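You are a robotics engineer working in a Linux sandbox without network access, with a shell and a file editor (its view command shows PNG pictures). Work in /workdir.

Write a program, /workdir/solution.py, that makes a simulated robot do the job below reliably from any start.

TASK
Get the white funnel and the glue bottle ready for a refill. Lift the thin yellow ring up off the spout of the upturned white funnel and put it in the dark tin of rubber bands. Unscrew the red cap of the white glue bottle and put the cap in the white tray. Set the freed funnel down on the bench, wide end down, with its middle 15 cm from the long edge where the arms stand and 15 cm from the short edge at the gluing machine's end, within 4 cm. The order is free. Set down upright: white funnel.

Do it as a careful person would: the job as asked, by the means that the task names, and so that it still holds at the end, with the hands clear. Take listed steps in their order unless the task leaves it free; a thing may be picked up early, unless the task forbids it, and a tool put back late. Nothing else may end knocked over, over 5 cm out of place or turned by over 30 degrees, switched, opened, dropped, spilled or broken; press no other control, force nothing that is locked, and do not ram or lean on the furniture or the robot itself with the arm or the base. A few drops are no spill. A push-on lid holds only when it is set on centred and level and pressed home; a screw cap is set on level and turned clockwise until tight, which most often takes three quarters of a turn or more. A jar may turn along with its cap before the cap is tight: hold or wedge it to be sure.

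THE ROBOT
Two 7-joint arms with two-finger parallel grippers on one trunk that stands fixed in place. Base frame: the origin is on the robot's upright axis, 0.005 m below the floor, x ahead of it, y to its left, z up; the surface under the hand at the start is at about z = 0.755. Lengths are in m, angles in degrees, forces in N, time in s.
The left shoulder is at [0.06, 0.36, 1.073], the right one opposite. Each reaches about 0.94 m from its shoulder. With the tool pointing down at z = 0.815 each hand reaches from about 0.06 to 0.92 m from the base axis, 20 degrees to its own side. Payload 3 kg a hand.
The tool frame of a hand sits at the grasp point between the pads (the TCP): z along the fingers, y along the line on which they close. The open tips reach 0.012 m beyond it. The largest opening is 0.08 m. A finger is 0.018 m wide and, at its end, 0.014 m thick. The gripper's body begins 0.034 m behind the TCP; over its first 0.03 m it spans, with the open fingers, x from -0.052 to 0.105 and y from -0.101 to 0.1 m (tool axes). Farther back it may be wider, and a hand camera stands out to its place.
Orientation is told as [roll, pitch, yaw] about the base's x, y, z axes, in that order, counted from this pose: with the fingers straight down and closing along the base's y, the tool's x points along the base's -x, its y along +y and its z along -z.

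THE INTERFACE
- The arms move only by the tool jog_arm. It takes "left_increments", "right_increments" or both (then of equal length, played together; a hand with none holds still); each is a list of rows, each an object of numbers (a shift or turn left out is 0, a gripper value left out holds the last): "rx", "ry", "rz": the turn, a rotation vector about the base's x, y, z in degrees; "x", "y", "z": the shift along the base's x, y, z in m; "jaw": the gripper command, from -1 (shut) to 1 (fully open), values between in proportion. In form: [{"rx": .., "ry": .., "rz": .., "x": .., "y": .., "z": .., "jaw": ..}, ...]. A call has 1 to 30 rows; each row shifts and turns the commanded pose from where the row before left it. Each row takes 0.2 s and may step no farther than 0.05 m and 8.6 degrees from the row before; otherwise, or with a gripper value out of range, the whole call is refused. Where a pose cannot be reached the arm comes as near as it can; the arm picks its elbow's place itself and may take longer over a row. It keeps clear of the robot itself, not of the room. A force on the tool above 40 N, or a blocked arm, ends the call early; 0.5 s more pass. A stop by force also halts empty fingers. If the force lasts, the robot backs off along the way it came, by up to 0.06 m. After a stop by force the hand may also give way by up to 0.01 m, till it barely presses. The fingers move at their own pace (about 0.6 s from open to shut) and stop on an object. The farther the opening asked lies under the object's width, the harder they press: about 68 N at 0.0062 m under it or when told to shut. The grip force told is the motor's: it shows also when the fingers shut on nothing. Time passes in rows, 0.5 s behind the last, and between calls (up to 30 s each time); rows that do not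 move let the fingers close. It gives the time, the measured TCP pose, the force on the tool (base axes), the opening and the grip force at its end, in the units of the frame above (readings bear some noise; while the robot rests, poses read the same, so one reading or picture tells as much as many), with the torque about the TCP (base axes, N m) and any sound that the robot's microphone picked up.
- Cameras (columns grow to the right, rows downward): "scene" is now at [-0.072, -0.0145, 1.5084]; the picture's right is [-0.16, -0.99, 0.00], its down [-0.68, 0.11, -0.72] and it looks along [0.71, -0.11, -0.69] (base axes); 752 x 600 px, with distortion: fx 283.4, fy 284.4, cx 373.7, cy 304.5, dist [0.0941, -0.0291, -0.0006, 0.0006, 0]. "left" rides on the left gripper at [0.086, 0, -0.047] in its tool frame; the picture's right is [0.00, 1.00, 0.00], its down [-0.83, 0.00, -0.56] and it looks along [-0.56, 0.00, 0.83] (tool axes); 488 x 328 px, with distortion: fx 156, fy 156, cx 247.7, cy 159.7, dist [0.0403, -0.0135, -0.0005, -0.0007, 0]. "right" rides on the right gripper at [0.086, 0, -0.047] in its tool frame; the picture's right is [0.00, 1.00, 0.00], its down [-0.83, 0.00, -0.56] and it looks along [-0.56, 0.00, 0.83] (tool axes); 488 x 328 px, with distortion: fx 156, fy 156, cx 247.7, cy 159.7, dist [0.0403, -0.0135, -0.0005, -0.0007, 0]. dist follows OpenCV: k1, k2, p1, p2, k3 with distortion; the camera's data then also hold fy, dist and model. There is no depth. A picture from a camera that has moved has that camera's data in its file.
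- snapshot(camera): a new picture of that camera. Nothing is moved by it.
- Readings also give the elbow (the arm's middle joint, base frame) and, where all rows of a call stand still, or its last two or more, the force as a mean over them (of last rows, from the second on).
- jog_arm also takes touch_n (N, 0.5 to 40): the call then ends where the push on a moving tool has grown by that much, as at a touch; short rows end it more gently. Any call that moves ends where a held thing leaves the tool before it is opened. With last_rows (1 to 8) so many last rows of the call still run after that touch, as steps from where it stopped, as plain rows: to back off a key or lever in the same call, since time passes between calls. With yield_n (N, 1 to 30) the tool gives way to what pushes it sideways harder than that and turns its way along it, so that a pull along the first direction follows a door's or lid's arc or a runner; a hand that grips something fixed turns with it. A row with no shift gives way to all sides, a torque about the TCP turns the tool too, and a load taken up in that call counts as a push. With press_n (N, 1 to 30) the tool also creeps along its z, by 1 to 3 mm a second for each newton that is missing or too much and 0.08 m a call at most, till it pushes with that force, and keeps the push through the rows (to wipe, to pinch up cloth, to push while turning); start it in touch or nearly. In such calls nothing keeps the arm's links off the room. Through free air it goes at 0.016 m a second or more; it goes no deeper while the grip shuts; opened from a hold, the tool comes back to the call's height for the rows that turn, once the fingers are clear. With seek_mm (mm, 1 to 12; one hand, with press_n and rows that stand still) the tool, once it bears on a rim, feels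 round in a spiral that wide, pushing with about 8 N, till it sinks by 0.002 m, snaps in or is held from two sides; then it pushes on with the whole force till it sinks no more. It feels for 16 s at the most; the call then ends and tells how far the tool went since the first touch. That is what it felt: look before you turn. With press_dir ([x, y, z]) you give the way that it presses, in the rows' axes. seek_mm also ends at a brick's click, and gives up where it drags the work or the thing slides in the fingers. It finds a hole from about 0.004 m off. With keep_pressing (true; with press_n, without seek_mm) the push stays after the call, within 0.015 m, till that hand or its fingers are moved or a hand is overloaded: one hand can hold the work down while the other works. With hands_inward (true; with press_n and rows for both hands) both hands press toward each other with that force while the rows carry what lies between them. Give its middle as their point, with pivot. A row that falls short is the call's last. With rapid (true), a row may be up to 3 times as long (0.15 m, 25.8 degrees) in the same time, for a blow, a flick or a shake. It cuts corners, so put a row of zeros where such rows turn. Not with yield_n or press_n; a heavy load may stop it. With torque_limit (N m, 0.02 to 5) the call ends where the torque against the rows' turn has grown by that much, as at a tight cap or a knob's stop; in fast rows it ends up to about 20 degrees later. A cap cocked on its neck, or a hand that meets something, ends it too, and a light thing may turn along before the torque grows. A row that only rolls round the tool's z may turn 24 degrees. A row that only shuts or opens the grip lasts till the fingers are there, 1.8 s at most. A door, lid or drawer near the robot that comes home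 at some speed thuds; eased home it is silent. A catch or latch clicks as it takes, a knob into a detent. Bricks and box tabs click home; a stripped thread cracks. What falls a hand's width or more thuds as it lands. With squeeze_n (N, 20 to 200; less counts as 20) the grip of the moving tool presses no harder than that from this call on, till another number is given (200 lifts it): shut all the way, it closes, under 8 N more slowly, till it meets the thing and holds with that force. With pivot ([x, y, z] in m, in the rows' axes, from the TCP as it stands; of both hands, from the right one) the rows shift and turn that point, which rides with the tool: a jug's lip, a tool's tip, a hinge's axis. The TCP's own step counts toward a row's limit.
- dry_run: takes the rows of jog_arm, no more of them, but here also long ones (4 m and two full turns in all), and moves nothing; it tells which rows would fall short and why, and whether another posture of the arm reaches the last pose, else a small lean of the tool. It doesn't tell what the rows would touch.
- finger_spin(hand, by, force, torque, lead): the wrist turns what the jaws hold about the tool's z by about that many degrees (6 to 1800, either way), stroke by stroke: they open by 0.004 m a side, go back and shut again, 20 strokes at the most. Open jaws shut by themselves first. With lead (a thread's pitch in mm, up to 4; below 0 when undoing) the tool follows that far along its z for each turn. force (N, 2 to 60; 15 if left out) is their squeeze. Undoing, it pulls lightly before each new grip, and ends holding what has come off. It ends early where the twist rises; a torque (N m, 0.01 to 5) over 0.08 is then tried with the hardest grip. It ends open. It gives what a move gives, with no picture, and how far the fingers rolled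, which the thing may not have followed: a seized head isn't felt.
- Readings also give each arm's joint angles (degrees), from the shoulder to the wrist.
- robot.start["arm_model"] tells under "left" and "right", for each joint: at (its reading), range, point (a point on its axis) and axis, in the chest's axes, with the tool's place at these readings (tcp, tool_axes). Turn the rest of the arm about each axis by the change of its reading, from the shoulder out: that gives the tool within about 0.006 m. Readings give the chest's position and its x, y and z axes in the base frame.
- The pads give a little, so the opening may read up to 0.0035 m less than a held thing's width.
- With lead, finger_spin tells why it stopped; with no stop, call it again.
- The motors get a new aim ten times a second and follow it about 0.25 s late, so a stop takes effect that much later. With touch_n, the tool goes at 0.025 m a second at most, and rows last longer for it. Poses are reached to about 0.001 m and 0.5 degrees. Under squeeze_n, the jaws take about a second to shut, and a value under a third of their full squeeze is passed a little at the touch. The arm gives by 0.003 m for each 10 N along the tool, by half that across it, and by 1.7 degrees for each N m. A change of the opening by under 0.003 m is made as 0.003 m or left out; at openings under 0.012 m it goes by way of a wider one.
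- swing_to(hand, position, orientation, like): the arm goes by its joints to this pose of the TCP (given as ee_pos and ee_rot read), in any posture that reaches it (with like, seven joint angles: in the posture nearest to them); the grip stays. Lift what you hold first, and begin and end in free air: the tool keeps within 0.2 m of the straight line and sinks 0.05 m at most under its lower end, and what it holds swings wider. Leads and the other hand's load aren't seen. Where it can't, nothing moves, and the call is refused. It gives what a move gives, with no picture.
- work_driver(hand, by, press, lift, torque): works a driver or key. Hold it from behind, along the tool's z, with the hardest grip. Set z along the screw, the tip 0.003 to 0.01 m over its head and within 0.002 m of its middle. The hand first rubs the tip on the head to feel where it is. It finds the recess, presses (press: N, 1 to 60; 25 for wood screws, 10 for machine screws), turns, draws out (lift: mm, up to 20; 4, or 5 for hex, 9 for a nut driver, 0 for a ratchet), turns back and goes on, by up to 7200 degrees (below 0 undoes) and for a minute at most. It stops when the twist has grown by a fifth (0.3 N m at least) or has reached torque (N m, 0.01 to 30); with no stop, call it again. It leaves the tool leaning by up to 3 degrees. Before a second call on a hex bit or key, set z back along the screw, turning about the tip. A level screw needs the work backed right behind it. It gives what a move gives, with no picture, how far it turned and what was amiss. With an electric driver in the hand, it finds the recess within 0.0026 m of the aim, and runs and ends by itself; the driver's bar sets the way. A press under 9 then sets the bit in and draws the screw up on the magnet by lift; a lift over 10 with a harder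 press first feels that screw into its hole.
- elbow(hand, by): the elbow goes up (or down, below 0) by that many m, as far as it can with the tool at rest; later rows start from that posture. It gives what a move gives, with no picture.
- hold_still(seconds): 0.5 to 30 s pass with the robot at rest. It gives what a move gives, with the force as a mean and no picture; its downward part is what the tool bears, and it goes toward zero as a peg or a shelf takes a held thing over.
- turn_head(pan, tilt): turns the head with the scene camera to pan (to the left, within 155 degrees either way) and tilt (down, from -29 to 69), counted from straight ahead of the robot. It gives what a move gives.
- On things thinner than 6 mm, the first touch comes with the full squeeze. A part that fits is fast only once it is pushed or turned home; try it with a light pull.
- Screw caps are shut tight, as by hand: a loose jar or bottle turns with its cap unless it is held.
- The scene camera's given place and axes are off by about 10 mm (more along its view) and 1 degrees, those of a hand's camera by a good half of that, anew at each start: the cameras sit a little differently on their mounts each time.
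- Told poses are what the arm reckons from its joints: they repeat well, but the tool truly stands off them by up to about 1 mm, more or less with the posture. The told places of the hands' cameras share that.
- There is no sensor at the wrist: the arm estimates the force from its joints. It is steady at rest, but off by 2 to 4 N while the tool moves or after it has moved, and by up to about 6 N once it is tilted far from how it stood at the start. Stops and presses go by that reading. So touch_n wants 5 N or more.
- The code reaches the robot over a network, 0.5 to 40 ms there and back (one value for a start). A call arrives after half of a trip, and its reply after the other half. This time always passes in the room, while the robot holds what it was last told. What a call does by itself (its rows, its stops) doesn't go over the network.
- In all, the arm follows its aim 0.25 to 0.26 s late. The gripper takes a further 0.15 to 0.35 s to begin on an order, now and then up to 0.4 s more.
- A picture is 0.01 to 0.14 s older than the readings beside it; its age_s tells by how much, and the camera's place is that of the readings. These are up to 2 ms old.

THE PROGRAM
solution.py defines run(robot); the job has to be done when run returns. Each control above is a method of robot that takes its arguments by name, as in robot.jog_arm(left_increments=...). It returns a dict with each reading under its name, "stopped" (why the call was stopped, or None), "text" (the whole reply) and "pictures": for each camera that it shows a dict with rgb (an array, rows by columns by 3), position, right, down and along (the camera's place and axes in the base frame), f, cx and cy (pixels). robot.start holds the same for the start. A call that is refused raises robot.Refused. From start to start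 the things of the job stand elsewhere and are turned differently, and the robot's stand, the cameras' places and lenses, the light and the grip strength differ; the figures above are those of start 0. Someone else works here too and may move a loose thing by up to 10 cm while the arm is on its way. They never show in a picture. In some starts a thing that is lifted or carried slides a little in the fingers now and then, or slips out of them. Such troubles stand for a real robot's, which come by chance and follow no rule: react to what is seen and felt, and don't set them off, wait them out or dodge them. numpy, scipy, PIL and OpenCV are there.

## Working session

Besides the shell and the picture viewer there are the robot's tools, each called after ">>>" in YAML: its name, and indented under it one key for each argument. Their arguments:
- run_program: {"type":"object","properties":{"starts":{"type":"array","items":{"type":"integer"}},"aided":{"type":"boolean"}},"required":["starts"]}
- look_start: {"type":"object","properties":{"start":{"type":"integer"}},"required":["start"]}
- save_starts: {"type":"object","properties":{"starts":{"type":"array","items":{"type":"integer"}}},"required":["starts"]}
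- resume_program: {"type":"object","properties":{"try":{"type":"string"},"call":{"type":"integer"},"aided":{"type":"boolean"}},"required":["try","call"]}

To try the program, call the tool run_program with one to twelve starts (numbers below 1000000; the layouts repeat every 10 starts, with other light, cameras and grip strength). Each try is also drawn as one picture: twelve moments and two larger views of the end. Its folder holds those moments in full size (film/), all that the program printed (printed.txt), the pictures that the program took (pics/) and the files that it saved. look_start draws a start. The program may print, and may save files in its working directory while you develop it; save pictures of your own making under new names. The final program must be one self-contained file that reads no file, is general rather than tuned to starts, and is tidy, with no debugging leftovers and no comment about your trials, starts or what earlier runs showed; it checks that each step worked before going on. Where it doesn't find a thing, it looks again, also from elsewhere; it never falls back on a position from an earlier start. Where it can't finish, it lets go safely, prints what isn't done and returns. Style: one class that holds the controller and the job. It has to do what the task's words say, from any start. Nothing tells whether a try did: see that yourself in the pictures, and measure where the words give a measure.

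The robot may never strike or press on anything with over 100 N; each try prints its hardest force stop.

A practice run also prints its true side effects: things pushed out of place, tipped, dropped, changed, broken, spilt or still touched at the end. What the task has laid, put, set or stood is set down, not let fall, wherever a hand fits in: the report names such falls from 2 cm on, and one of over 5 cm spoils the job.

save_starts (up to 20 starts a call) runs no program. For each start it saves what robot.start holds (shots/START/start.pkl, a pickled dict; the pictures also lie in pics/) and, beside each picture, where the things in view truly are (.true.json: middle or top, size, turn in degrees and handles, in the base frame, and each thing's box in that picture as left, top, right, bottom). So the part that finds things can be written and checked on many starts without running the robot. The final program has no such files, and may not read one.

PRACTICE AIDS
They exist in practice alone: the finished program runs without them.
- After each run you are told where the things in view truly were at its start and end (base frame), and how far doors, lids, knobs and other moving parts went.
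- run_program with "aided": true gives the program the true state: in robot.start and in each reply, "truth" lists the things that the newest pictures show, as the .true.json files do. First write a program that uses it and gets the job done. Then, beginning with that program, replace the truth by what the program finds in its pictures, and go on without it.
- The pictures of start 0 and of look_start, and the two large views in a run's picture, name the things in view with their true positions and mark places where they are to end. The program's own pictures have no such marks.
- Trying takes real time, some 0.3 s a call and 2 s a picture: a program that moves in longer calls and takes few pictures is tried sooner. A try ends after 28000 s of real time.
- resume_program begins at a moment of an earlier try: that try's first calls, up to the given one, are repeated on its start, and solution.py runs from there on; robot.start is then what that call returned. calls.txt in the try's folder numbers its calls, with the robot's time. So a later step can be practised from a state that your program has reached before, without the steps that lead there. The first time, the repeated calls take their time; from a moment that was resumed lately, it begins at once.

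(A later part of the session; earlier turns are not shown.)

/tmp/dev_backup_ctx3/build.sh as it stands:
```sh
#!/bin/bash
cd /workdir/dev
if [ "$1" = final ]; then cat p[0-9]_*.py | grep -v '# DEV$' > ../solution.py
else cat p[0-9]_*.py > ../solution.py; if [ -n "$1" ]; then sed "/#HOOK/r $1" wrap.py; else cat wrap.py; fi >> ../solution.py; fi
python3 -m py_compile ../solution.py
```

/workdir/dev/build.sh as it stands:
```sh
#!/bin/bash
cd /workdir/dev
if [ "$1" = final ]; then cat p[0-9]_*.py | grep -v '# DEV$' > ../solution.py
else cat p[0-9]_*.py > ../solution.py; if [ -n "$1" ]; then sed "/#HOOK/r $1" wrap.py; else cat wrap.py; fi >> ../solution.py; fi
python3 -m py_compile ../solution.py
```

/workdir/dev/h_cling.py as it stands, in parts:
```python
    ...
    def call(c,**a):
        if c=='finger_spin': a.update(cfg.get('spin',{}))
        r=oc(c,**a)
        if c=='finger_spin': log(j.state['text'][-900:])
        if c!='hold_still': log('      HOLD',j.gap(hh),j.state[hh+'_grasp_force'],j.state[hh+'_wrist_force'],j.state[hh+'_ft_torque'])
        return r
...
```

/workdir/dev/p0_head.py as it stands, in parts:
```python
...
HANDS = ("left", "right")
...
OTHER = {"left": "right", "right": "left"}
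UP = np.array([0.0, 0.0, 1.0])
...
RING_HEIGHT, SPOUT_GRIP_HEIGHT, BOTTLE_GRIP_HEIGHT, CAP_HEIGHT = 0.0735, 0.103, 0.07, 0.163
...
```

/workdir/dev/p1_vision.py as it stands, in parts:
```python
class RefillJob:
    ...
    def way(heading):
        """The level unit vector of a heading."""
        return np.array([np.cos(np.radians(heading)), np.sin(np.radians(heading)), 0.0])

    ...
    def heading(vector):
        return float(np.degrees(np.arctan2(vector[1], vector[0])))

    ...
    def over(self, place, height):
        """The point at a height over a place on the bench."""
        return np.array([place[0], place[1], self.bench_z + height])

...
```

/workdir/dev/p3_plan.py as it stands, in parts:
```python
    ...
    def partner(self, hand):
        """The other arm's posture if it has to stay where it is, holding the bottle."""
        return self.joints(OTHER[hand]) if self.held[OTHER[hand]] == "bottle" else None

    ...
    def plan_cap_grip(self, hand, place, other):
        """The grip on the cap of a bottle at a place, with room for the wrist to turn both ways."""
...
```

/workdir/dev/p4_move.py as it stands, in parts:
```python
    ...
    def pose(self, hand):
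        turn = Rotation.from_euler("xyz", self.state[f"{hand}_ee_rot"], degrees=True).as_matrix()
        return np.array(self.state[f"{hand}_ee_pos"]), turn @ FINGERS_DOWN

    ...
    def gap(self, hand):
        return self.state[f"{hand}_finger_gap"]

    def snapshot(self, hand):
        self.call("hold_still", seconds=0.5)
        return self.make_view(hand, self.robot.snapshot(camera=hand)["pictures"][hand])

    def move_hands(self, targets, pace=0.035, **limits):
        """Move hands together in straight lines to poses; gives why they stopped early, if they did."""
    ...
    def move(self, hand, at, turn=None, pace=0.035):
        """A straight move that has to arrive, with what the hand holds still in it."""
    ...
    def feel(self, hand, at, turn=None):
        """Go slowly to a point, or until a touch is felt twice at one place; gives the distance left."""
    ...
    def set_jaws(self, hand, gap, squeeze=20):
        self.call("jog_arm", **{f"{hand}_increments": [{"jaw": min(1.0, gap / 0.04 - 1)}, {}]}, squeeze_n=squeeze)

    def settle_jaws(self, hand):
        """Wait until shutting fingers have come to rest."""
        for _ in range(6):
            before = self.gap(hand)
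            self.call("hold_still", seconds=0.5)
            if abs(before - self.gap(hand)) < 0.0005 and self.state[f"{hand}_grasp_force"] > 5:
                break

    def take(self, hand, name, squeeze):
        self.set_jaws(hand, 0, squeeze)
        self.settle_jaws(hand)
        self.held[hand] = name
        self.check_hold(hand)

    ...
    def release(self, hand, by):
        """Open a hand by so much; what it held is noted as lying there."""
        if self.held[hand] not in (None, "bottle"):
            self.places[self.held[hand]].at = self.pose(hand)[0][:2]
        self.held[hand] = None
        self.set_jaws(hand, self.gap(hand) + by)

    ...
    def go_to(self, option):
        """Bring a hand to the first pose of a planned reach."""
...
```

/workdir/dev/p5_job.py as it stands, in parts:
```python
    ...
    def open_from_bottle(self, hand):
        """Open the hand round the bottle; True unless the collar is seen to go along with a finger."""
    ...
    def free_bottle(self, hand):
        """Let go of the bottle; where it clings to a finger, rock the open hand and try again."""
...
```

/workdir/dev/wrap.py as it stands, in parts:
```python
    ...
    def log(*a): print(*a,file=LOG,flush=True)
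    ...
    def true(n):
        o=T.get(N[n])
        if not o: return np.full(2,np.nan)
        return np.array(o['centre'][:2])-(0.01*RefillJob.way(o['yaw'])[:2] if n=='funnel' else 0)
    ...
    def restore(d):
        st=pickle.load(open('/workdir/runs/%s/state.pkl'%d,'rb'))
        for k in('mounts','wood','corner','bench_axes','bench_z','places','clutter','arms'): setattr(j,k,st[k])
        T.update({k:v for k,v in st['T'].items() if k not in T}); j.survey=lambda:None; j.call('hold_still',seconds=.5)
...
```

```bash
cd /workdir/dev && grep -B3 '> leave_bottle' ../runs/029_start31/log.txt | cut -c1-100; cat > h_loop.py <<'EOF'
    cfg=eval(open('/workdir/dev/cling.txt').read())
    restore(cfg['run'])
    hh=min(HANDS,key=lambda h:abs(j.pose(h)[0][2]-j.bench_z-.07)+abs(j.gap(h)-.064)); j.busy_hand=hh; oh=OTHER[hh]
    def only():
        at,turn=j.pose(hh); b=j.places['bottle']; z=turn[:,2]*[1,1,0]
        b.at=np.array(cfg['at']); j.held[hh]='bottle'
        g=j.plan_cap_grip(oh,b.at,j.partner(oh)); j.go_to(g); j.set_jaws(oh,.052); j.snapshot(oh); b.at=true('bottle')
        log('EXP depth',(b.at-at[:2])@z[:2])
        h0=j.heading(g.poses[0][1][:,1]); by=(j.heading(z)-h0+90)%180-90; nt=Rotation.from_euler('z',by,degrees=True).as_matrix()@g.poses[0][1]
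        home=j.over(b.at,CAP_HEIGHT+.003); j.move(oh,home+.04*UP,nt); j.feel(oh,home,nt)
        d0=(b.at-at[:2])@z[:2]
        j.release(hh,.08)
        for k in range(cfg['n']):
            sq,depth,mis,tq=cfg['cases'][k%len(cfg['cases'])]
            j.move_hands({oh:(home,nt),hh:(at+(d0-depth)*z,turn)})
            j.set_jaws(oh,0,60); j.settle_jaws(oh)
            j.call('jog_arm',**{oh+'_increments':[{'rz':-3.5}]*2})
            j.take(hh,'bottle',sq); g1=j.gap(hh); f1=j.state[hh+'_grasp_force']; t0=j.state[hh+'_ft_torque'][2]
            y0=j.heading(j.pose(oh)[1][:,1])
            j.call('jog_arm',**{oh+'_increments':[dict(zip('xy',(-mis*z[:2]).tolist()))]})
            j.call('jog_arm',**{oh+'_increments':[{'rz':1.}]*25},torque_limit=tq)
            y1=(j.heading(j.pose(oh)[1][:,1])-y0+180)%360-180; t1=j.state[hh+'_ft_torque'][2]-t0; F=np.array(j.state[hh+'_wrist_force'])@z
            j.set_jaws(oh,.052); g2=j.gap(hh)
            free=j.open_from_bottle(hh)
            log('EXP',k,sq,depth,mis,tq,'| f',f1,'gap',g1,g2,'turned %.1f'%y1,'tq %.2f'%t1,'F %.0f'%F,'free' if free else 'STUCK')
            if not free:
                j.take(hh,'bottle',20); j.free_bottle(hh)
    j.run=only
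EOF
echo "dict(run='029_start31',at=(.406,-.22),n=36,cases=[(70,.004,.003,1.1),(70,.004,-.003,1.1),(70,.004,.003,1.1),(40,.004,.003,1.1)])" > cling.txt; ./build.sh h_loop.py
```

```text
> let_go []
 #142 226s jog_a l [0.7043, -0.1477, 0.9818] F [1.4, -0.8, -0.1] g 0.0484 0.0 q [24, 56, 28, 54, -27
 #143 230s swing l [0.46, 0.4706, 1.1017] F [0.7, -1.7, 0.0] g 0.0484 0.0 q [-9, -25, -6, 139, -2, 6
> leave_bottle []
```

>>> resume_program:
  try: "029_start31"
  call: 143
  aided: true

```text
start 31: the program ran to its end; ended at 884 s after 512 calls; force stops 0; side effects: none; picture: runs/035_start31/film.png
truly, at the start (base frame, m): yellow pull ring middle [0.561, -0.052, 0.813], turned -173.0 degrees; rubber band tin middle [0.822, -0.006, 0.759], turned 98.0 degrees; glue bottle middle [0.406, -0.22, 0.824], turned -68.0 degrees; white work tray middle [0.699, -0.184, 0.755], turned 83.0 degrees; white funnel middle [0.551, -0.054, 0.802], turned -173.0 degrees; bench back strip top [0.47, -0.464, 0.74], turned 83.0 degrees; red bottle cap middle [0.406, -0.22, 0.903], turned -68.0 degrees; rubber stamp middle [0.642, -0.494, 0.78], turned 83.0 degrees; batch card middle [0.665, -0.366, 0.749], turned 92.0 degrees; glued block of batch cards middle [0.66, -0.37, 0.745], turned 85.0 degrees; tangle of rubber bands middle [0.78, 0.074, 0.759], turned 98.0 degrees; glue pot lid middle [0.85, -0.225, 0.824], turned 83.0 degrees; tally sheet middle [0.8, -0.369, 0.754], its own corners [[0.877, -0.448, 0.753], [0.901, -0.323, 0.754], [0.724, -0.289, 0.754], [0.7, -0.415, 0.753]], 100% lying open; tangle of rubber bands middle [0.84, 0.082, 0.759], turned 98.0 degrees
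truly, at the end (base frame, m): rubber band tin middle [0.823, -0.006, 0.759], turned 98.0 degrees; glue bottle middle [0.406, -0.222, 0.824], turned 179.0 degrees; white work tray middle [0.699, -0.184, 0.755], turned 83.0 degrees; white funnel middle [0.548, 0.08, 0.802], turned -173.0 degrees; glued block of batch cards middle [0.66, -0.37, 0.745], turned 85.0 degrees; batch card middle [0.665, -0.366, 0.749], turned 92.0 degrees; red bottle cap middle [0.708, -0.154, 0.752], turned -9.0 degrees; rubber stamp middle [0.642, -0.494, 0.78], turned 83.0 degrees; tally sheet middle [0.8, -0.369, 0.754], its own corners [[0.877, -0.448, 0.753], [0.901, -0.323, 0.754], [0.724, -0.289, 0.754], [0.7, -0.415, 0.753]], 100% lying open; tally book middle [0.816, -0.372, 0.748], turned 79.0 degrees; glue pot lid middle [0.85, -0.225, 0.824], turned 83.0 degrees; yellow glue pot middle [0.85, -0.225, 0.783], turned 83.0 degrees
truly, parts that move: power knob turns from 0 (shut) to 90 (open) degrees: 0 at the start, 0 to 0 on the way, 0 at the end
```

```bash
cd /workdir/runs && grep -E 'EXP|REFUSED|Error|Setback' $(ls -d 0* | tail -1)/log.txt | cut -c1-200
```

```text
EXP depth 0.0039039425573478663
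EXP 0 70 0.004 0.003 1.1 | f 61.9 gap 0.0645 0.0611 turned 3.1 tq -0.03 F 4 free
EXP 1 70 0.004 -0.003 1.1 | f 61.5 gap 0.065 0.0619 turned 2.0 tq 0.27 F 3 free
EXP 2 70 0.004 0.003 1.1 | f 62.1 gap 0.065 0.0619 turned 22.9 tq 0.72 F 0 free
EXP 3 40 0.004 0.003 1.1 | f 38.0 gap 0.0645 0.0624 turned 17.0 tq 0.20 F 1 free
EXP 4 70 0.004 0.003 1.1 | f 62.6 gap 0.0634 0.0603 turned 11.9 tq -0.01 F 3 free
EXP 5 70 0.004 -0.003 1.1 | f 62.2 gap 0.064 0.0603 turned 9.3 tq 0.39 F 3 free
EXP 6 70 0.004 0.003 1.1 | f 62.5 gap 0.0642 0.0603 turned 9.5 tq -0.05 F 3 free
EXP 7 40 0.004 0.003 1.1 | f 37.6 gap 0.0645 0.0611 turned 10.1 tq -0.04 F 3 free
EXP 8 70 0.004 0.003 1.1 | f 62.2 gap 0.0642 0.0603 turned 8.6 tq 0.00 F 3 free
EXP 9 70 0.004 -0.003 1.1 | f 61.7 gap 0.0645 0.0614 turned 3.4 tq 0.17 F 3 free
EXP 10 70 0.004 0.003 1.1 | f 62.4 gap 0.065 0.0619 turned 24.4 tq 0.38 F 0 free
EXP 11 40 0.004 0.003 1.1 | f 38.6 gap 0.0653 0.0629 turned 20.0 tq 0.05 F 3 free
EXP 12 70 0.004 0.003 1.1 | f 62.2 gap 0.0645 0.0611 turned 16.1 tq 0.24 F 2 free
EXP 13 70 0.004 -0.003 1.1 | f 61.4 gap 0.0632 0.0603 turned 10.5 tq 0.10 F 3 free
EXP 14 70 0.004 0.003 1.1 | f 60.8 gap 0.0608 0.0603 turned 7.0 tq -0.34 F 3 free
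EXP 15 40 0.004 0.003 1.1 | f 37.9 gap 0.0647 0.0614 turned 9.2 tq -0.02 F 4 free
EXP 16 70 0.004 0.003 1.1 | f 60.9 gap 0.0629 0.0603 turned 8.4 tq 0.21 F 4 free
EXP 17 70 0.004 -0.003 1.1 | f 61.8 gap 0.0632 0.0611 turned 4.0 tq -0.11 F 5 free
EXP 18 70 0.004 0.003 1.1 | f 62.4 gap 0.0647 0.0619 turned 2.4 tq 0.40 F 2 free
EXP 19 40 0.004 0.003 1.1 | f 36.3 gap 0.0655 0.0624 turned 6.8 tq 0.07 F 3 free
EXP 20 70 0.004 0.003 1.1 | f 61.8 gap 0.0647 0.0619 turned 2.1 tq -0.04 F 3 free
EXP 21 70 0.004 -0.003 1.1 | f 61.8 gap 0.065 0.0616 turned 15.7 tq -0.13 F 3 free
EXP 22 70 0.004 0.003 1.1 | f 62.4 gap 0.0637 0.0603 turned 10.1 tq -0.02 F 3 free
EXP 23 40 0.004 0.003 1.1 | f 36.5 gap 0.0645 0.0614 turned 9.1 tq -0.04 F 3 free
EXP 24 70 0.004 0.003 1.1 | f 61.6 gap 0.0642 0.0611 turned 4.1 tq -0.03 F 4 free
EXP 25 70 0.004 -0.003 1.1 | f 61.6 gap 0.0647 0.0619 turned 2.3 tq -0.21 F 5 free
EXP 26 70 0.004 0.003 1.1 | f 62.2 gap 0.065 0.0619 turned 23.0 tq 0.85 F -0 free
EXP 27 40 0.004 0.003 1.1 | f 37.6 gap 0.0647 0.0627 turned 15.0 tq 0.12 F 3 free
EXP 28 70 0.004 0.003 1.1 | f 62.2 gap 0.0637 0.0606 turned 11.8 tq -0.05 F 3 free
EXP 29 70 0.004 -0.003 1.1 | f 62.0 gap 0.0637 0.0603 turned 9.6 tq 0.31 F 2 free
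EXP 30 70 0.004 0.003 1.1 | f 62.3 gap 0.0642 0.0603 turned 11.3 tq -0.09 F 3 free
EXP 31 40 0.004 0.003 1.1 | f 37.8 gap 0.0642 0.0614 turned 8.8 tq 0.18 F 3 free
EXP 32 70 0.004 0.003 1.1 | f 63.0 gap 0.0642 0.0603 turned 11.1 tq -0.06 F 2 free
EXP 33 70 0.004 -0.003 1.1 | f 61.9 gap 0.0642 0.0603 turned 9.0 tq 0.05 F 4 free
EXP 34 70 0.004 0.003 1.1 | f 61.7 gap 0.0642 0.0603 turned 9.3 tq 0.02 F 3 free
EXP 35 40 0.004 0.003 1.1 | f 36.3 gap 0.0645 0.0614 turned 9.1 tq -0.25 F 4 free
```

```bash
cd /workdir/dev && python3 - <<'EOF'
s=open('h_loop.py').read()
s=s.replace("""            j.take(hh,'bottle',sq); g1=j.gap(hh); f1=j.state[hh+'_grasp_force']; t0=j.state[hh+'_ft_torque'][2]
""","""            j.set_jaws(oh,.045)
            j.take(hh,'bottle',sq); g1=j.gap(hh); f1=j.state[hh+'_grasp_force']; t0=j.state[hh+'_ft_torque'][2]
            j.set_jaws(oh,0,200); j.settle_jaws(oh); g1=(g1,j.gap(hh))
""").replace("j.set_jaws(oh,.052); g2=j.gap(hh)","g2=j.gap(hh); j.set_jaws(oh,.052); g2=(g2,j.gap(hh))")
open('h_loop.py','w').write(s)
EOF
echo "dict(run='029_start31',at=(.406,-.22),n=30,cases=[(70,.004,.003,1.3)]*15+[(40,.004,.003,1.3)]*15)" > cling.txt; ./build.sh h_loop.py
```

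```text
(no output)
```

>>> resume_program:
  try: "029_start31"
  call: 143
  aided: true

```text
start 31: the program ran to its end; ended at 963 s after 518 calls; force stops 2, the hardest at 40 N; side effects: none; picture: runs/036_start31/film.png
truly, at the start (base frame, m): yellow pull ring middle [0.561, -0.052, 0.813], turned -173.0 degrees; rubber band tin middle [0.822, -0.006, 0.759], turned 98.0 degrees; glue bottle middle [0.406, -0.22, 0.824], turned -68.0 degrees; white work tray middle [0.699, -0.184, 0.755], turned 83.0 degrees; white funnel middle [0.551, -0.054, 0.802], turned -173.0 degrees; bench back strip top [0.47, -0.464, 0.74], turned 83.0 degrees; red bottle cap middle [0.406, -0.22, 0.903], turned -68.0 degrees; rubber stamp middle [0.642, -0.494, 0.78], turned 83.0 degrees; batch card middle [0.665, -0.366, 0.749], turned 92.0 degrees; glued block of batch cards middle [0.66, -0.37, 0.745], turned 85.0 degrees; tangle of rubber bands middle [0.78, 0.074, 0.759], turned 98.0 degrees; glue pot lid middle [0.85, -0.225, 0.824], turned 83.0 degrees; tally sheet middle [0.8, -0.369, 0.754], its own corners [[0.877, -0.448, 0.753], [0.901, -0.323, 0.754], [0.724, -0.289, 0.754], [0.7, -0.415, 0.753]], 100% lying open; tangle of rubber bands middle [0.84, 0.082, 0.759], turned 98.0 degrees
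truly, at the end (base frame, m): rubber band tin middle [0.823, -0.006, 0.759], turned 98.0 degrees; glue bottle middle [0.406, -0.221, 0.824], turned -94.0 degrees; white work tray middle [0.699, -0.184, 0.755], turned 83.0 degrees; white funnel middle [0.548, 0.08, 0.802], turned -173.0 degrees; glued block of batch cards middle [0.66, -0.37, 0.745], turned 85.0 degrees; batch card middle [0.665, -0.366, 0.749], turned 92.0 degrees; red bottle cap middle [0.708, -0.154, 0.752], turned -9.0 degrees; rubber stamp middle [0.642, -0.494, 0.78], turned 83.0 degrees; tally sheet middle [0.8, -0.369, 0.754], its own corners [[0.877, -0.448, 0.753], [0.901, -0.323, 0.754], [0.724, -0.289, 0.754], [0.7, -0.415, 0.753]], 100% lying open; tally book middle [0.816, -0.372, 0.748], turned 79.0 degrees; glue pot lid middle [0.85, -0.225, 0.824], turned 83.0 degrees; yellow glue pot middle [0.85, -0.225, 0.783], turned 83.0 degrees; tangle of rubber bands middle [0.793, -0.012, 0.759], turned 98.0 degrees
```

```bash
cd /workdir/runs && grep -E 'EXP|REFUSED|Error|Setback' $(ls -d 0* | tail -1)/log.txt | sed 's/0.004 0.003 1.3//; s/0\././g' | cut -c1-200
```

```text
EXP depth .002926230893747837
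EXP 0 70  | f 62.0 gap (.0611, .0645) (.0634, .0603) turned 23.5 tq .73 F -0 free
EXP 1 70  | f 61.8 gap (.0614, .0645) (.0634, .0603) turned 24.0 tq .72 F -1 free
EXP 2 70  | f 61.5 gap (.0611, .0642) (.0632, .0601) turned 9.1 tq .35 F 1 free
EXP 3 70  | f 61.6 gap (.0611, .0642) (.0634, .0601) turned 23.5 tq .88 F 1 free
EXP 4 70  | f 61.3 gap (.0611, .0645) (.0632, .0603) turned 9.8 tq .22 F 3 free
EXP 5 70  | f 6.9 gap (.0611, .0642) (.0632, .0603) turned 23.6 tq .80 F -0 free
EXP 6 70  | f 61.9 gap (.0614, .0645) (.0632, .0601) turned 13.3 tq -.10 F 4 free
EXP 7 70  | f 61.5 gap (.0611, .0642) (.0634, .0603) turned 23.7 tq .93 F -0 free
EXP 8 70  | f 61.9 gap (.0614, .0645) (.0632, .0601) turned 23.8 tq .52 F -0 free
EXP 9 70  | f 62.0 gap (.0614, .0645) (.0634, .0603) turned 23.7 tq .95 F -0 free
EXP 10 70  | f 61.6 gap (.0611, .0645) (.0632, .0601) turned 23.8 tq .77 F 0 free
EXP 11 70  | f 61.8 gap (.0611, .0645) (.0634, .0603) turned 1.8 tq .10 F 3 free
EXP 12 70  | f 61.9 gap (.0611, .0642) (.0632, .0601) turned 23.6 tq .75 F 1 free
EXP 13 70  | f 61.5 gap (.0614, .0645) (.0634, .0603) turned 1.5 tq .02 F 3 free
EXP 14 70  | f 62.0 gap (.0608, .064) (.0632, .0603) turned 23.4 tq .69 F -1 free
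EXP 15 40  | f 34.7 gap (.0624, .0647) (.0637, .0637) turned 5.9 tq -.38 F 3 free
EXP 16 40  | f 34.8 gap (.0627, .0645) (.0642, .0624) turned 23.8 tq .47 F 3 free
EXP 17 40  | f 35.3 gap (.0629, .0653) (.0653, .0632) turned 24.4 tq .35 F 1 free
EXP 18 40  | f 35.3 gap (.0629, .065) (.065, .0632) turned 22.7 tq 1.35 F 0 free
EXP 19 40  | f 35.2 gap (.0621, .0642) (.0642, .0621) turned 23.0 tq 1.01 F 0 free
EXP 20 40  | f 34.5 gap (.0616, .0637) (.0634, .0611) turned 1.6 tq .04 F 2 free
EXP 21 40  | f 34.7 gap (.0621, .0642) (.0632, .0611) turned 23.4 tq .71 F 1 free
EXP 22 40  | f 34.6 gap (.0624, .0645) (.0634, .0614) turned 23.7 tq .72 F 1 free
EXP 23 40  | f 34.4 gap (.0624, .0645) (.0634, .0634) turned 7.0 tq -.03 F 5 free
EXP 24 40  | f 34.9 gap (.0616, .0637) (.0634, .0614) turned 9.0 tq .01 F 4 free
EXP 25 40  | f 34.7 gap (.0621, .0642) (.0632, .0611) turned 1.0 tq .09 F 3 free
EXP 26 40  | f 34.7 gap (.0621, .0642) (.0632, .0611) turned 11.5 tq .07 F 4 free
EXP 27 40  | f 34.6 gap (.0621, .0642) (.0634, .0611) turned 23.7 tq .76 F -0 free
EXP 28 40  | f 34.9 gap (.0624, .0647) (.0632, .0611) turned 23.6 tq .93 F 1 free
EXP 29 40  | f 34.8 gap (.0621, .0645) (.0634, .0611) turned 23.5 tq .59 F 0 free
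```

```bash
cd /workdir/dev
python3 - <<'EOF'
s=open('h_loop.py').read()
a=s.index("        for k in range(cfg['n']):"); b=s.index("    j.run=only")
s=s[:a]+"""        rng=np.random.default_rng(cfg['seed'])
        for k in range(cfg['n']):
            sq,depth,mis,tq=cfg['cases'][k%len(cfg['cases'])]
            j.move_hands({oh:(home,nt),hh:(at+(d0-depth)*z,turn)})
            j.set_jaws(oh,0,30); j.settle_jaws(oh)
            j.call('jog_arm',**{oh+'_increments':[{'rz':-rng.uniform(0,7.5)}]*4})
            j.set_jaws(oh,.052)
            j.take(hh,'bottle',sq); g1=j.gap(hh); f1=j.state[hh+'_grasp_force']
            ang=rng.uniform(-70,70)
            j.move_hands({oh:(home+mis*j.way(j.heading(-z)+ang),g.poses[0][1])}); j.snapshot(oh); y0=T['red bottle cap']['yaw']
            j.set_jaws(oh,0,20); j.settle_jaws(oh)
            why=j.call('finger_spin',hand=oh,by=40,force=45,torque=tq); g2=j.gap(hh); rolled=j.state.get('fingers rolled')
            j.set_jaws(oh,.052); j.snapshot(oh); y1=T['red bottle cap']['yaw']
            free=j.open_from_bottle(hh)
            log('EXP',k,sq,depth,'%.0f'%ang,'| f',f1,'gap',g1,g2,'turned',y1-y0,rolled,(why or '')[-14:],'free' if free else 'STUCK')
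            if not free:
                j.take(hh,'bottle',20); j.free_bottle(hh)
"""+s[b:]
s=s.replace("CAP_HEIGHT+.003","CAP_HEIGHT+.005").replace("abs(j.gap(h)-.064)","0")
open('h_loop.py','w').write(s)
EOF
echo "dict(run='031_start31',at=(.406,-.22),n=40,seed=1,cases=[(70,.004,.0025,1.0)]*20+[(40,.004,.0025,1.0)]*20)" > cling.txt; ./build.sh h_loop.py
```

```text
(no output)
```

>>> resume_program:
  try: "031_start31"
  call: 151
  aided: true

```text
start 31: the program ran to its end; ended at 1717 s after 883 calls; force stops 0; side effects: none; picture: runs/037_start31/film.png
truly, at the start (base frame, m): yellow pull ring middle [0.561, -0.052, 0.813], turned -173.0 degrees; rubber band tin middle [0.822, -0.006, 0.759], turned 98.0 degrees; glue bottle middle [0.406, -0.22, 0.824], turned -68.0 degrees; white work tray middle [0.699, -0.184, 0.755], turned 83.0 degrees; white funnel middle [0.551, -0.054, 0.802], turned -173.0 degrees; bench back strip top [0.47, -0.464, 0.74], turned 83.0 degrees; red bottle cap middle [0.406, -0.22, 0.903], turned -68.0 degrees; rubber stamp middle [0.642, -0.494, 0.78], turned 83.0 degrees; batch card middle [0.665, -0.366, 0.749], turned 92.0 degrees; glued block of batch cards middle [0.66, -0.37, 0.745], turned 85.0 degrees; tangle of rubber bands middle [0.78, 0.074, 0.759], turned 98.0 degrees; glue pot lid middle [0.85, -0.225, 0.824], turned 83.0 degrees; tally sheet middle [0.8, -0.369, 0.754], its own corners [[0.877, -0.448, 0.753], [0.901, -0.323, 0.754], [0.724, -0.289, 0.754], [0.7, -0.415, 0.753]], 100% lying open; tangle of rubber bands middle [0.84, 0.082, 0.759], turned 98.0 degrees
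truly, at the end (base frame, m): rubber band tin middle [0.824, -0.006, 0.759], turned 98.0 degrees; glue bottle middle [0.406, -0.221, 0.824], turned -55.0 degrees; white work tray middle [0.699, -0.184, 0.755], turned 83.0 degrees; white funnel middle [0.549, 0.08, 0.802], turned -173.0 degrees; red bottle cap middle [0.406, -0.221, 0.903], turned -55.0 degrees; glued block of batch cards middle [0.66, -0.37, 0.745], turned 85.0 degrees; batch card middle [0.665, -0.366, 0.749], turned 92.0 degrees; rubber stamp middle [0.642, -0.494, 0.78], turned 83.0 degrees; glue pot lid middle [0.85, -0.225, 0.824], turned 83.0 degrees
```

```bash
cd /workdir/runs && grep -E 'EXP|REFUSED|Error|Setback' $(ls -d 0* | tail -1)/log.txt | sed 's/ 0\./ ./g' | cut -c1-200
```

```text
EXP depth .004356797396141372
EXP 0 70 .004 63 | f 62.0 gap .0616 .0603 turned -9.0 14.0 rque asked for STUCK
EXP 1 70 .004 63 | f 61.2 gap .0611 .0603 turned -4.0 10.0 rque asked for free
EXP 2 70 .004 -11 | f 61.3 gap .0611 .0611 turned 1.0 1.0 rque asked for free
EXP 3 70 .004 -13 | f 61.0 gap .0603 .0603 turned .0 17.0 rque asked for free
EXP 4 70 .004 -66 | f 61.2 gap .0616 .0616 turned -1.0 1.0 rque asked for free
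EXP 5 70 .004 5 | f 61.7 gap .0616 .0616 turned .0 1.0 rque asked for free
EXP 6 70 .004 40 | f 61.7 gap .0616 .0608 turned -5.0 9.0 rque asked for free
EXP 7 70 .004 -7 | f 61.2 gap .0608 .0608 turned .0 1.0 rque asked for free
EXP 8 70 .004 -14 | f 61.7 gap .0614 .0614 turned .0 10.0 rque asked for free
EXP 9 70 .004 -33 | f 61.5 gap .0619 .0619 turned 1.0 1.0 rque asked for free
EXP 10 70 .004 -31 | f 61.2 gap .0611 .0611 turned 1.0 10.0 rque asked for free
EXP 11 70 .004 67 | f 61.9 gap .0616 .0616 turned .0 1.0 rque asked for free
EXP 12 70 .004 31 | f 61.0 gap .0616 .0616 turned .0 1.0 rque asked for free
EXP 13 70 .004 -31 | f 60.9 gap .0611 .0611 turned .0 10.0 rque asked for free
EXP 14 70 .004 66 | f 60.7 gap .0619 .0619 turned .0 1.0 rque asked for STUCK
EXP 15 70 .004 -54 | f 61.6 gap .0601 .0601 turned .0 10.0 rque asked for free
EXP 16 70 .004 39 | f 61.8 gap .0619 .0619 turned .0 10.0 rque asked for STUCK
EXP 17 70 .004 58 | f 61.3 gap .0619 .0619 turned .0 10.0 rque asked for free
EXP 18 70 .004 4 | f 61.4 gap .0619 .0619 turned .0 10.0 rque asked for free
EXP 19 70 .004 -61 | f 61.3 gap .0603 .0603 turned .0 1.0 rque asked for free
EXP 20 40 .004 49 | f 34.8 gap .0629 .0611 turned -12.0 10.0 rque asked for free
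EXP 21 40 .004 -34 | f 33.8 gap .0632 .0611 turned -13.0 10.0 rque asked for free
EXP 22 40 .004 1 | f 35.2 gap .0616 .0611 turned -3.0 10.0 rque asked for free
EXP 23 40 .004 35 | f 33.4 gap .0632 .0632 turned -4.0 1.0 rque asked for free
EXP 24 40 .004 45 | f 33.8 gap .0624 .0614 turned -7.0 10.0 rque asked for free
EXP 25 40 .004 40 | f 34.9 gap .0629 .0611 turned -9.0 26.0 rque asked for free
EXP 26 40 .004 42 | f 35.0 gap .0621 .0621 turned .0 10.0 rque asked for free
EXP 27 40 .004 -59 | f 33.8 gap .0629 .0632 turned -4.0 1.0 rque asked for STUCK
EXP 28 40 .004 51 | f 34.8 gap .0619 .0616 turned .0 1.0 rque asked for free
EXP 29 40 .004 -4 | f 35.2 gap .0614 .0614 turned .0 10.0 rque asked for free
EXP 30 40 .004 -69 | f 33.8 gap .0627 .0629 turned -1.0 10.0 rque asked for free
EXP 31 40 .004 31 | f 34.6 gap .0614 .0611 turned -1.0 10.0 rque asked for free
EXP 32 40 .004 -31 | f 34.9 gap .0621 .0611 turned -5.0 16.0 rque asked for free
EXP 33 40 .004 20 | f 34.2 gap .0621 .0621 turned .0 10.0 rque asked for free
EXP 34 40 .004 65 | f 34.5 gap .0611 .0611 turned .0 10.0 rque asked for free
EXP 35 40 .004 -2 | f 34.1 gap .0621 .0619 turned 2.0 1.0 rque asked for free
EXP 36 40 .004 -11 | f 35.2 gap .0611 .0611 turned .0 1.0 rque asked for free
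EXP 37 40 .004 -67 | f 34.4 gap .0629 .0629 turned -3.0 10.0 rque asked for STUCK
EXP 38 40 .004 59 | f 34.7 gap .0632 .0629 turned -6.0 14.0 rque asked for free
EXP 39 40 .004 54 | f 33.3 gap .0632 .0627 turned -8.0 14.0 rque asked for free
```

```bash
cd /workdir/runs && grep -E '^   (CLING|free)' 037_start31/log.txt | awk '{printf "%s%s%s ", substr($1,1,1),$2,$3} END{print ""}'
```

```text
C(0.0603,19, f(0.064,0, f(0.0603,-4, f(0.0611,-3, f(0.0603,-1, f(0.0616,-2, f(0.0616,-2, f(0.0608,-3, f(0.0608,-1, f(0.0614,-2, f(0.0619,-2, f(0.0611,-1, f(0.0616,-2, f(0.0616,-2, f(0.0611,0, C(0.0619,-27, f(0.0642,-2, f(0.0601,-4, C(0.0619,-25, f(0.0634,0, f(0.0619,-1, f(0.0619,-1, f(0.0603,-2, f(0.0611,-3, f(0.0611,-1, f(0.0611,-3, f(0.0629,-4, f(0.0614,-3, f(0.0611,-3, f(0.0621,-2, C(0.0632,20, f(0.0637,0, f(0.0616,-2, f(0.0614,-4, f(0.0629,-1, f(0.0611,-3, f(0.0611,-2, f(0.0621,-3, f(0.0611,-2, f(0.0619,-4, f(0.0611,-1, C(0.0629,-23, f(0.0634,0, f(0.0629,-3, f(0.0627,-2, 
```

```bash
cd /workdir/dev
cat > h_free.py <<'EOF'
    cfg=eval(open('/workdir/dev/cling.txt').read())
    restore(cfg['run'])
    hh=min(HANDS,key=lambda h:abs(j.pose(h)[0][2]-j.bench_z-.07)+abs(j.gap(h)-.064)); j.busy_hand=hh
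    j.places['bottle'].at=j.pose(hh)[0][:2]+.004*j.pose(hh)[1][:2,2]; j.held[hh]='bottle'
    def st(w):
        at,tn=j.pose(hh)
        log('   ST',w,np.round(np.array(j.state[hh+'_wrist_force'])@tn,1),np.round(np.array(j.state[hh+'_ft_torque'])@tn,2),j.gap(hh))
    def only():
        at,turn=j.pose(hh); st('start')
        for kind,by,n in cfg['moves']+[(None,0,0)]:
            if j.open_from_bottle(hh): print('freed before',kind,by,n); return
            if kind in('x','y','z'):
                for a in (by,-by,0):
                    j.move_hands({hh:(at-n*UP*(a!=0),turn@Rotation.from_euler(kind,a,degrees=True).as_matrix())}); st((kind,a))
            j.take(hh,'bottle',n if kind=='sq' else 20)
        print('stuck')
    j.run=only
EOF
echo "dict(run='031_start31',moves=[('z',4,0),('z',6,0),('z',7,.001),('sq',0,70),('sq',0,200)])" > cling.txt; ./build.sh h_free.py
```

```text
(no output)
```

>>> resume_program:
  try: "031_start31"
  call: 179
  aided: true

```text
start 31: the program ran to its end; ended at 342 s after 52 calls; force stops 1, the hardest at 43 N; side effects: glue bottle is still touched; picture: runs/038_start31/film.png
truly, at the start (base frame, m): yellow pull ring middle [0.561, -0.052, 0.813], turned -173.0 degrees; rubber band tin middle [0.822, -0.006, 0.759], turned 98.0 degrees; glue bottle middle [0.406, -0.22, 0.824], turned -68.0 degrees; white work tray middle [0.699, -0.184, 0.755], turned 83.0 degrees; white funnel middle [0.551, -0.054, 0.802], turned -173.0 degrees; bench back strip top [0.47, -0.464, 0.74], turned 83.0 degrees; red bottle cap middle [0.406, -0.22, 0.903], turned -68.0 degrees; rubber stamp middle [0.642, -0.494, 0.78], turned 83.0 degrees; batch card middle [0.665, -0.366, 0.749], turned 92.0 degrees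; glued block of batch cards middle [0.66, -0.37, 0.745], turned 85.0 degrees; tangle of rubber bands middle [0.78, 0.074, 0.759], turned 98.0 degrees; glue pot lid middle [0.85, -0.225, 0.824], turned 83.0 degrees; tally sheet middle [0.8, -0.369, 0.754], its own corners [[0.877, -0.448, 0.753], [0.901, -0.323, 0.754], [0.724, -0.289, 0.754], [0.7, -0.415, 0.753]], 100% lying open; tangle of rubber bands middle [0.84, 0.082, 0.759], turned 98.0 degrees
truly, at the end (base frame, m): 
stuck
```

```bash
cd /workdir/runs && grep -E 'ST |CLING|free|STOP|REFUSED|Error' $(ls -d 0* | tail -1)/log.txt | sed -E 's/ q \[[^]]*\]//; s/array.*//' | cut -c1-200
```

```text
   ST start [0.3 0.1 2.6] [-0.24  0.27 -0.04] 0.0645
   CLING (0.0645, 32, 
   ST ('z', 4) [3.1 2.1 3.1] [-0.21  0.39 -0.56] 0.0798
   ST ('z', -4) [ 8.2 -1.6  2.5] [-0.03  0.3   0.27] 0.0798
   ST ('z', 0) [9.6 2.1 2.6] [-0.17  0.19 -0.04] 0.0798
   CLING (0.0645, 31, 
   ST ('z', 6) [14.1  1.3  3.8] [-0.17  0.19 -0.81] 0.0796
   ST ('z', -6) [19.4 -2.   2.7] [-0.15  0.47  0.36] 0.0796
   ST ('z', 0) [20.4  0.7  2.1] [-0.24  0.15  0.17] 0.0796
   CLING (0.0645, 31, 
   ST ('z', 7) [23.8  3.9  1.1] [-0.24  0.39 -1.22] 0.0798
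 #28 318s jog_a r [0.4024, -0.2264, 0.8096] F [-0.9, 2.6, -0.1] g 0.0798 0.9   STOP stopped in row 2 (right hand): the force on the tool passed its limit at 43 N (the readings are from after the
   ST ('z', -7) [-0.1 -0.3  2.7] [0.   0.47 0.22] 0.0798
   ST ('z', 0) [-0.4 -0.7  2.5] [-0.1   0.22  0.11] 0.0798
   CLING (0.0647, 31, 
   CLING (0.0645, 32, 
   CLING (0.0645, 32, 
```

```bash
cd /workdir/dev && cat > h_free2.py <<'EOF'
    cfg=eval(open('/workdir/dev/cling.txt').read())
    restore(cfg['run'])
    hh=min(HANDS,key=lambda h:abs(j.pose(h)[0][2]-j.bench_z-.07)+abs(j.gap(h)-.064)); j.busy_hand=hh; oh=OTHER[hh]
    j.places['bottle'].at=np.array(cfg['at']); j.held[hh]='bottle'
    def st(w):
        j.call('hold_still',seconds=.5); at,tn=j.pose(hh)
        log('   ST',w,np.round(np.array(j.state[hh+'_wrist_force'])@tn,1),np.round(np.array(j.state[hh+'_ft_torque'])@tn,2),j.gap(hh),'| other',j.state[oh+'_ft_torque'][2],j.gap(oh))
    def only():
        at,turn=j.pose(hh); b=j.places['bottle']
        g=j.plan_cap_grip(oh,b.at,j.partner(oh)); j.go_to(g); j.set_jaws(oh,.052); st('start')
        j.feel(oh,j.over(b.at,CAP_HEIGHT+.003),g.poses[0][1]); j.set_jaws(oh,0,cfg['sq']); j.settle_jaws(oh); st('neck')
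        for kind,by in cfg['moves']:
            if kind=='open': j.release(hh,by)
            if kind=='turn': j.call('jog_arm',**{oh+'_increments':[{'rz':by/5}]*5})
            if kind=='back': j.call('jog_arm',**{hh+'_increments':[dict(zip('xyz',(-by*turn[:,2]/5).tolist()))]*5})
            if kind=='side': j.call('jog_arm',**{hh+'_increments':[dict(zip('xyz',(by*turn[:,1]/5).tolist()))]*5})
            if kind=='let': j.set_jaws(oh,.052); j.take(hh,'bottle',20); print('free',j.open_from_bottle(hh))
            st((kind,by))
    j.run=only
EOF
echo "dict(run='031_start31',at=(.408,-.2245),sq=200,moves=[('open',.02),('turn',-4),('turn',-4),('back',.005),('turn',-4),('back',.005),('turn',-4),('back',-.01),('turn',8),('turn',8),('side',.01),('side',.01),('side',-.02),('let',0)])" > cling.txt; ./build.sh h_free2.py
```

```text
(no output)
```

>>> resume_program:
  try: "031_start31"
  call: 179
  aided: true

```text
start 31: the program ran to its end; ended at 351 s after 44 calls; force stops 0; side effects: none; picture: runs/039_start31/film.png
truly, at the start (base frame, m): yellow pull ring middle [0.561, -0.052, 0.813], turned -173.0 degrees; rubber band tin middle [0.822, -0.006, 0.759], turned 98.0 degrees; glue bottle middle [0.406, -0.22, 0.824], turned -68.0 degrees; white work tray middle [0.699, -0.184, 0.755], turned 83.0 degrees; white funnel middle [0.551, -0.054, 0.802], turned -173.0 degrees; bench back strip top [0.47, -0.464, 0.74], turned 83.0 degrees; red bottle cap middle [0.406, -0.22, 0.903], turned -68.0 degrees; rubber stamp middle [0.642, -0.494, 0.78], turned 83.0 degrees; batch card middle [0.665, -0.366, 0.749], turned 92.0 degrees; glued block of batch cards middle [0.66, -0.37, 0.745], turned 85.0 degrees; tangle of rubber bands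 middle [0.78, 0.074, 0.759], turned 98.0 degrees; glue pot lid middle [0.85, -0.225, 0.824], turned 83.0 degrees; tally sheet middle [0.8, -0.369, 0.754], its own corners [[0.877, -0.448, 0.753], [0.901, -0.323, 0.754], [0.724, -0.289, 0.754], [0.7, -0.415, 0.753]], 100% lying open; tangle of rubber bands middle [0.84, 0.082, 0.759], turned 98.0 degrees
truly, at the end (base frame, m): 
free True
```

```bash
cd /workdir/runs && grep -E 'ST |CLING|free|STOP|REFUSED|Error' $(ls -d 0* | tail -1)/log.txt | sed -E 's/ q \[[^]]*\]//; s/array.*//' | cut -c1-200
```

```text
   ST start [0.5 0.  1.9] [-0.19  0.25 -0.03] 0.0645 | other 0.14 0.052
   ST neck [0.3 1.7 1.9] [-0.27  0.11  0.04] 0.0645 | other 0.22 0.0294
   ST ('open', 0.02) [ 1.2 -6.6  3.3] [-0.49  0.32 -0.48] 0.0788 | other 0.32 0.0291
   ST ('turn', -4) [ 0.8 -7.7  2.1] [-0.88  0.48 -0.43] 0.0788 | other 0.66 0.0291
   ST ('turn', -4) [ 1.4 -7.1 -0.3] [-1.1   0.46 -0.28] 0.079 | other 0.99 0.0291
   ST ('back', 0.005) [ 0.6 -6.7  4.4] [-0.72  0.55 -0.3 ] 0.079 | other 0.71 0.0291
   ST ('turn', -4) [ 1.7 -7.3  4.8] [-1.23  0.28 -0.35] 0.0788 | other 1.23 0.0294
   ST ('back', 0.005) [ 2.  -7.9  9.9] [-1.08  0.19 -0.34] 0.0788 | other 1.04 0.0294
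   ST ('turn', -4) [ 2.6 -8.6  9. ] [-1.02  0.11 -0.36] 0.0788 | other 0.92 0.0296
   ST ('back', -0.01) [ 1.2 -9.1 -2.6] [-0.99  0.78 -0.5 ] 0.0788 | other 0.88 0.0296
   ST ('turn', 8) [ 0.5 -6.9  2. ] [-0.27  0.72 -0.64] 0.079 | other 0.16 0.0296
   ST ('turn', 8) [ 0.7 -6.4  3.9] [ 0.36  0.55 -0.44] 0.079 | other -0.29 0.0294
   ST ('side', 0.01) [  2.8 -17.9   4.8] [-0.15  0.27 -1.12] 0.0785 | other -0.19 0.0294
   ST ('side', 0.01) [  1.2 -10.2   5.5] [-0.31  0.24 -0.15] 0.0801 | other 0.04 0.0294
   ST ('side', -0.02) [-0.5 -0.3  3.8] [-0.15  0.32  0.07] 0.0796 | other 0.16 0.0291
   free (0.0629, 0, 
   ST ('let', 0) [-0.2 -0.2  4. ] [-0.16  0.26  0.09] 0.0798 | other 0.06 0.0523
```

```bash
cd /workdir/dev; grep -A22 'GONE tin' ../runs/031_start33/log.txt | grep -v -E 'v[0-9]+ (funnel|bottle)|TRUTH' | sed -E 's/ q \[[^]]*\]//; s/0\././g' | cut -c1-120; grep -A14 'GONE tray' ../runs/031_start33/log.txt | grep -E 'v[0-9]+ tray|plan_d' | cut -c1-120; echo; awk '/INDUCED loss cap/{f=1} f{print; n++} n>150{exit}' ../runs/031_start38/log.txt | grep -v -E 'v[0-9]+ (funnel|bottle|tin)' | sed -E 's/ q \[[^]]*\]//; s/like \[[^]]*\]//; s/0\././g; s/ F \[[^]]*\]//' | cut -c1-100 | head -75
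```

```text
   GONE tin .181
 #52 72s jog_a l [.7228, .2198, .9966] F [-1.6, 1.5, .6] g .0278 17.5   
   match v16 tray .89 h .026 ok [.708, -.039] 96.0 err [.0, 1.0]
   match v16 tin .53 h .030 NO [.79, .153] 114.0 err [-1.7, -4.9]
> plan_delivery .2s {'price': 1.78, 'end': [.72, .22, .8], 'total': 2.69}
 #55 76s jog_a l [.7222, .2197, .8309] F [-2.0, 1.7, .4] g .0278 18.1   
 #56 80s jog_a l [.7229, .22, .8072] F [-1.3, 2.9, 1.0] g .0278 17.7   STOP stopped in row 15 (left hand): the force on 
 #57 81s jog_a l [.7237, .2202, .8052] F [.0, 1.5, .9] g .0278 17.3   STOP stopped in row 4 (left hand): the force on th
 #58 82s jog_a l [.7227, .2193, .8053] F [-.2, 1.9, 1.8] g .0418 .1   
 #59 84s jog_a l [.7225, .2194, .845] F [-3.8, 1.1, -.4] g .0418 .1   
 #60 85s jog_a l [.7228, .2196, .9571] F [-2.3, 1.3, -.8] g .0418 .0   
> find ['ring']
   match v34 tray 0.88 h 0.026 ok [0.709, -0.038] 96.0 err [0.8, 2.2]
> plan_delivery 0.5s {'price': 0.0, 'end': [0.71, -0.04, 0.77], 'total': 1.05}

INDUCED loss cap
      TRUTH red bottle cap [.588, -.225, .748] 53.0 0
 #200 310s jog_a r [.5986, -.2227, .794] g .0428 .1   
 #201 314s jog_a r [.5986, -.2229, .7938] g .0 19.5   
 #203 316s jog_a r [.5986, -.2229, .7938] g .04 .1   
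SETBACK in deliver the cap is not in the right hand
> let_go []
 #204 318s jog_a r [.5984, -.2232, .9813] g .04 .0   
 #205 322s swing r [.4602, -.47, 1.1001] g .04 .0   
> leave_bottle []
 #208 324s jog_a l [.4547, -.3109, .8104] g .08 .1   
   free (.062, -3, array([253.9836 ,  76.17756], dtype=float32))
 #211 327s jog_a l [.439, -.227, .8125] g .08 .1   
 #212 329s jog_a l [.4389, -.2273, 1.0806] g .08 .0   
> find ['cap', 'bottle']
 #213 333s swing l [.4598, .4708, 1.1] g .08 .1   
 #214 335s swing r [.6303, -.215, .9764] g .04 .0   
   match v45 tray .53 h .026 NO [.69, -.165] 84.0 err [-1.0, 1.0]
   match v45 cap 1.00 h .012 ok [.59, -.223] .0 err [1.6, 2.1]
> find ['tray']
   match v46 tray .53 h .026 NO [.69, -.165] 84.0 err [-1.0, 1.0]
 #219 340s jog_a r [.6744, -.1666, .9924] g .04 .1   
   match v47 tray .90 h .026 ok [.69, -.165] 84.0 err [-1.0, 1.0]
> pick ['cap', .009000000000000001, 'tray']
> plan_grip 9.7s {'hand': 'right', 'price': 3.62, 'total': 24.2}
 #222 355s swing r [.5877, -.2213, .9797] g .04 .1   
 #223 356s jog_a r [.5877, -.2212, .9798] g .052 .0   
   match v48 tray .95 h .026 ok [.693, -.165] 84.0 err [2.0, 1.0]
   match v48 cap 1.00 h .012 ok [.587, -.226] .0 err [-1.4, -.9]
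 #226 360s jog_a r [.5846, -.2238, .8035] g .052 .0   
   match v49 cap 1.00 h .012 ok [.587, -.226] .0 err [-1.4, -.9]
 #229 362s jog_a r [.5853, -.2242, .7936] g .052 .1   
 #230 366s jog_a r [.5856, -.2246, .7553] g .052 .0   STOP stopped in row 21 (right hand): the force
 #231 367s jog_a r [.5854, -.2245, .7554] g .052 .0   STOP stopped in row 3 (right hand): the force 
 #232 368s jog_a r [.5856, -.2245, .7564] g .052 .0   
 #233 370s jog_a r [.5855, -.2247, .7563] g .0348 27.0   
      TRUTH red bottle cap [.586, -.226, .824] 54.0 0
 #235 373s jog_a r [.5845, -.2244, .8316] g .0348 26.7   
> deliver ['tray']
> plan_delivery .5s None
> plan_delivery .0s {'price': .0, 'end': [.52, -.1, .75], 'total': .32}
      TRUTH red bottle cap [.571, -.195, .823] 54.0 1
 #236 375s jog_a r [.5697, -.1932, .8313] g .0348 26.9   
      TRUTH red bottle cap [.547, -.149, .785] 54.0 0
 #237 376s jog_a r [.5454, -.147, .7929] g .0348 26.8   
      TRUTH red bottle cap [.522, -.099, .784] 54.0 1
 #238 377s jog_a r [.5198, -.0972, .7921] g .0348 26.9   
      TRUTH red bottle cap [.522, -.099, .749] 54.0 0
 #239 382s jog_a r [.5206, -.0969, .7566] g .0348 26.4   STOP stopped in row 20 (right hand): the fo
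 #240 383s jog_a r [.5205, -.097, .7566] g .0348 26.6   STOP stopped in row 3 (right hand): the forc
 #241 384s jog_a r [.5205, -.097, .7566] g .0488 .0   
 #242 386s jog_a r [.5198, -.0972, .7962] g .0488 .0   
 #243 387s jog_a r [.5198, -.0973, .9402] g .0488 .1   
> find ['cap', 'bottle']
   match v50 tray .90 h .026 ok [.693, -.165] 84.0 err [2.0, 1.0]
   match v50 cap 1.00 h .012 ok [.52, -.1] .0 err [-1.5, -1.0]
> find ['tray']
 #246 390s jog_a r [.5203, -.0982, .9802] g .0488 .0   
 #247 393s swing r [.6748, -.1677, .9923] g .0488 .1   
   match v51 tray .91 h .026 ok [.693, -.165] 84.0 err [2.0, 1.0]
> pick ['cap', .009000000000000001, 'tray']
> plan_grip 23.1s {'hand': 'right', 'price': 3.08, 'total': 23.08}
 #250 419s jog_a r [.5233, -.0997, .9801] g .0488 .1   
 #251 420s jog_a r [.5231, -.0997, .98] g .0516 .0   
   match v52 tray .29 h .026 NO [.684, -.321] 9.0 err [-7.0, -155.0]
   match v52 cap 1.00 h .012 ok [.52, -.097] .0 err [-1.5, 2.0]
 #254 424s jog_a r [.5236, -.0958, .8034] g .0516 .0   
   match v53 cap 1.00 h .012 ok [.52, -.097] .0 err [-1.5, 2.0]
 #257 426s jog_a r [.5224, -.0964, .7932] g .0516 .1   
 #258 431s jog_a r [.522, -.0964, .7556] g .0516 .1   STOP stopped in row 22 (right hand): the force
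 #259 432s jog_a r [.5219, -.0966, .7556] g .0516 .0   STOP stopped in row 2 (right hand): the force
 #260 433s jog_a r [.5223, -.0966, .7566] g .0516 .1   
 #261 435s jog_a r [.5224, -.0964, .7566] g .0348 26.4   
      TRUTH red bottle cap [.521, -.097, .823] 54.0 0
 #263 438s jog_a r [.522, -.0962, .8311] g .0348 25.8   
```

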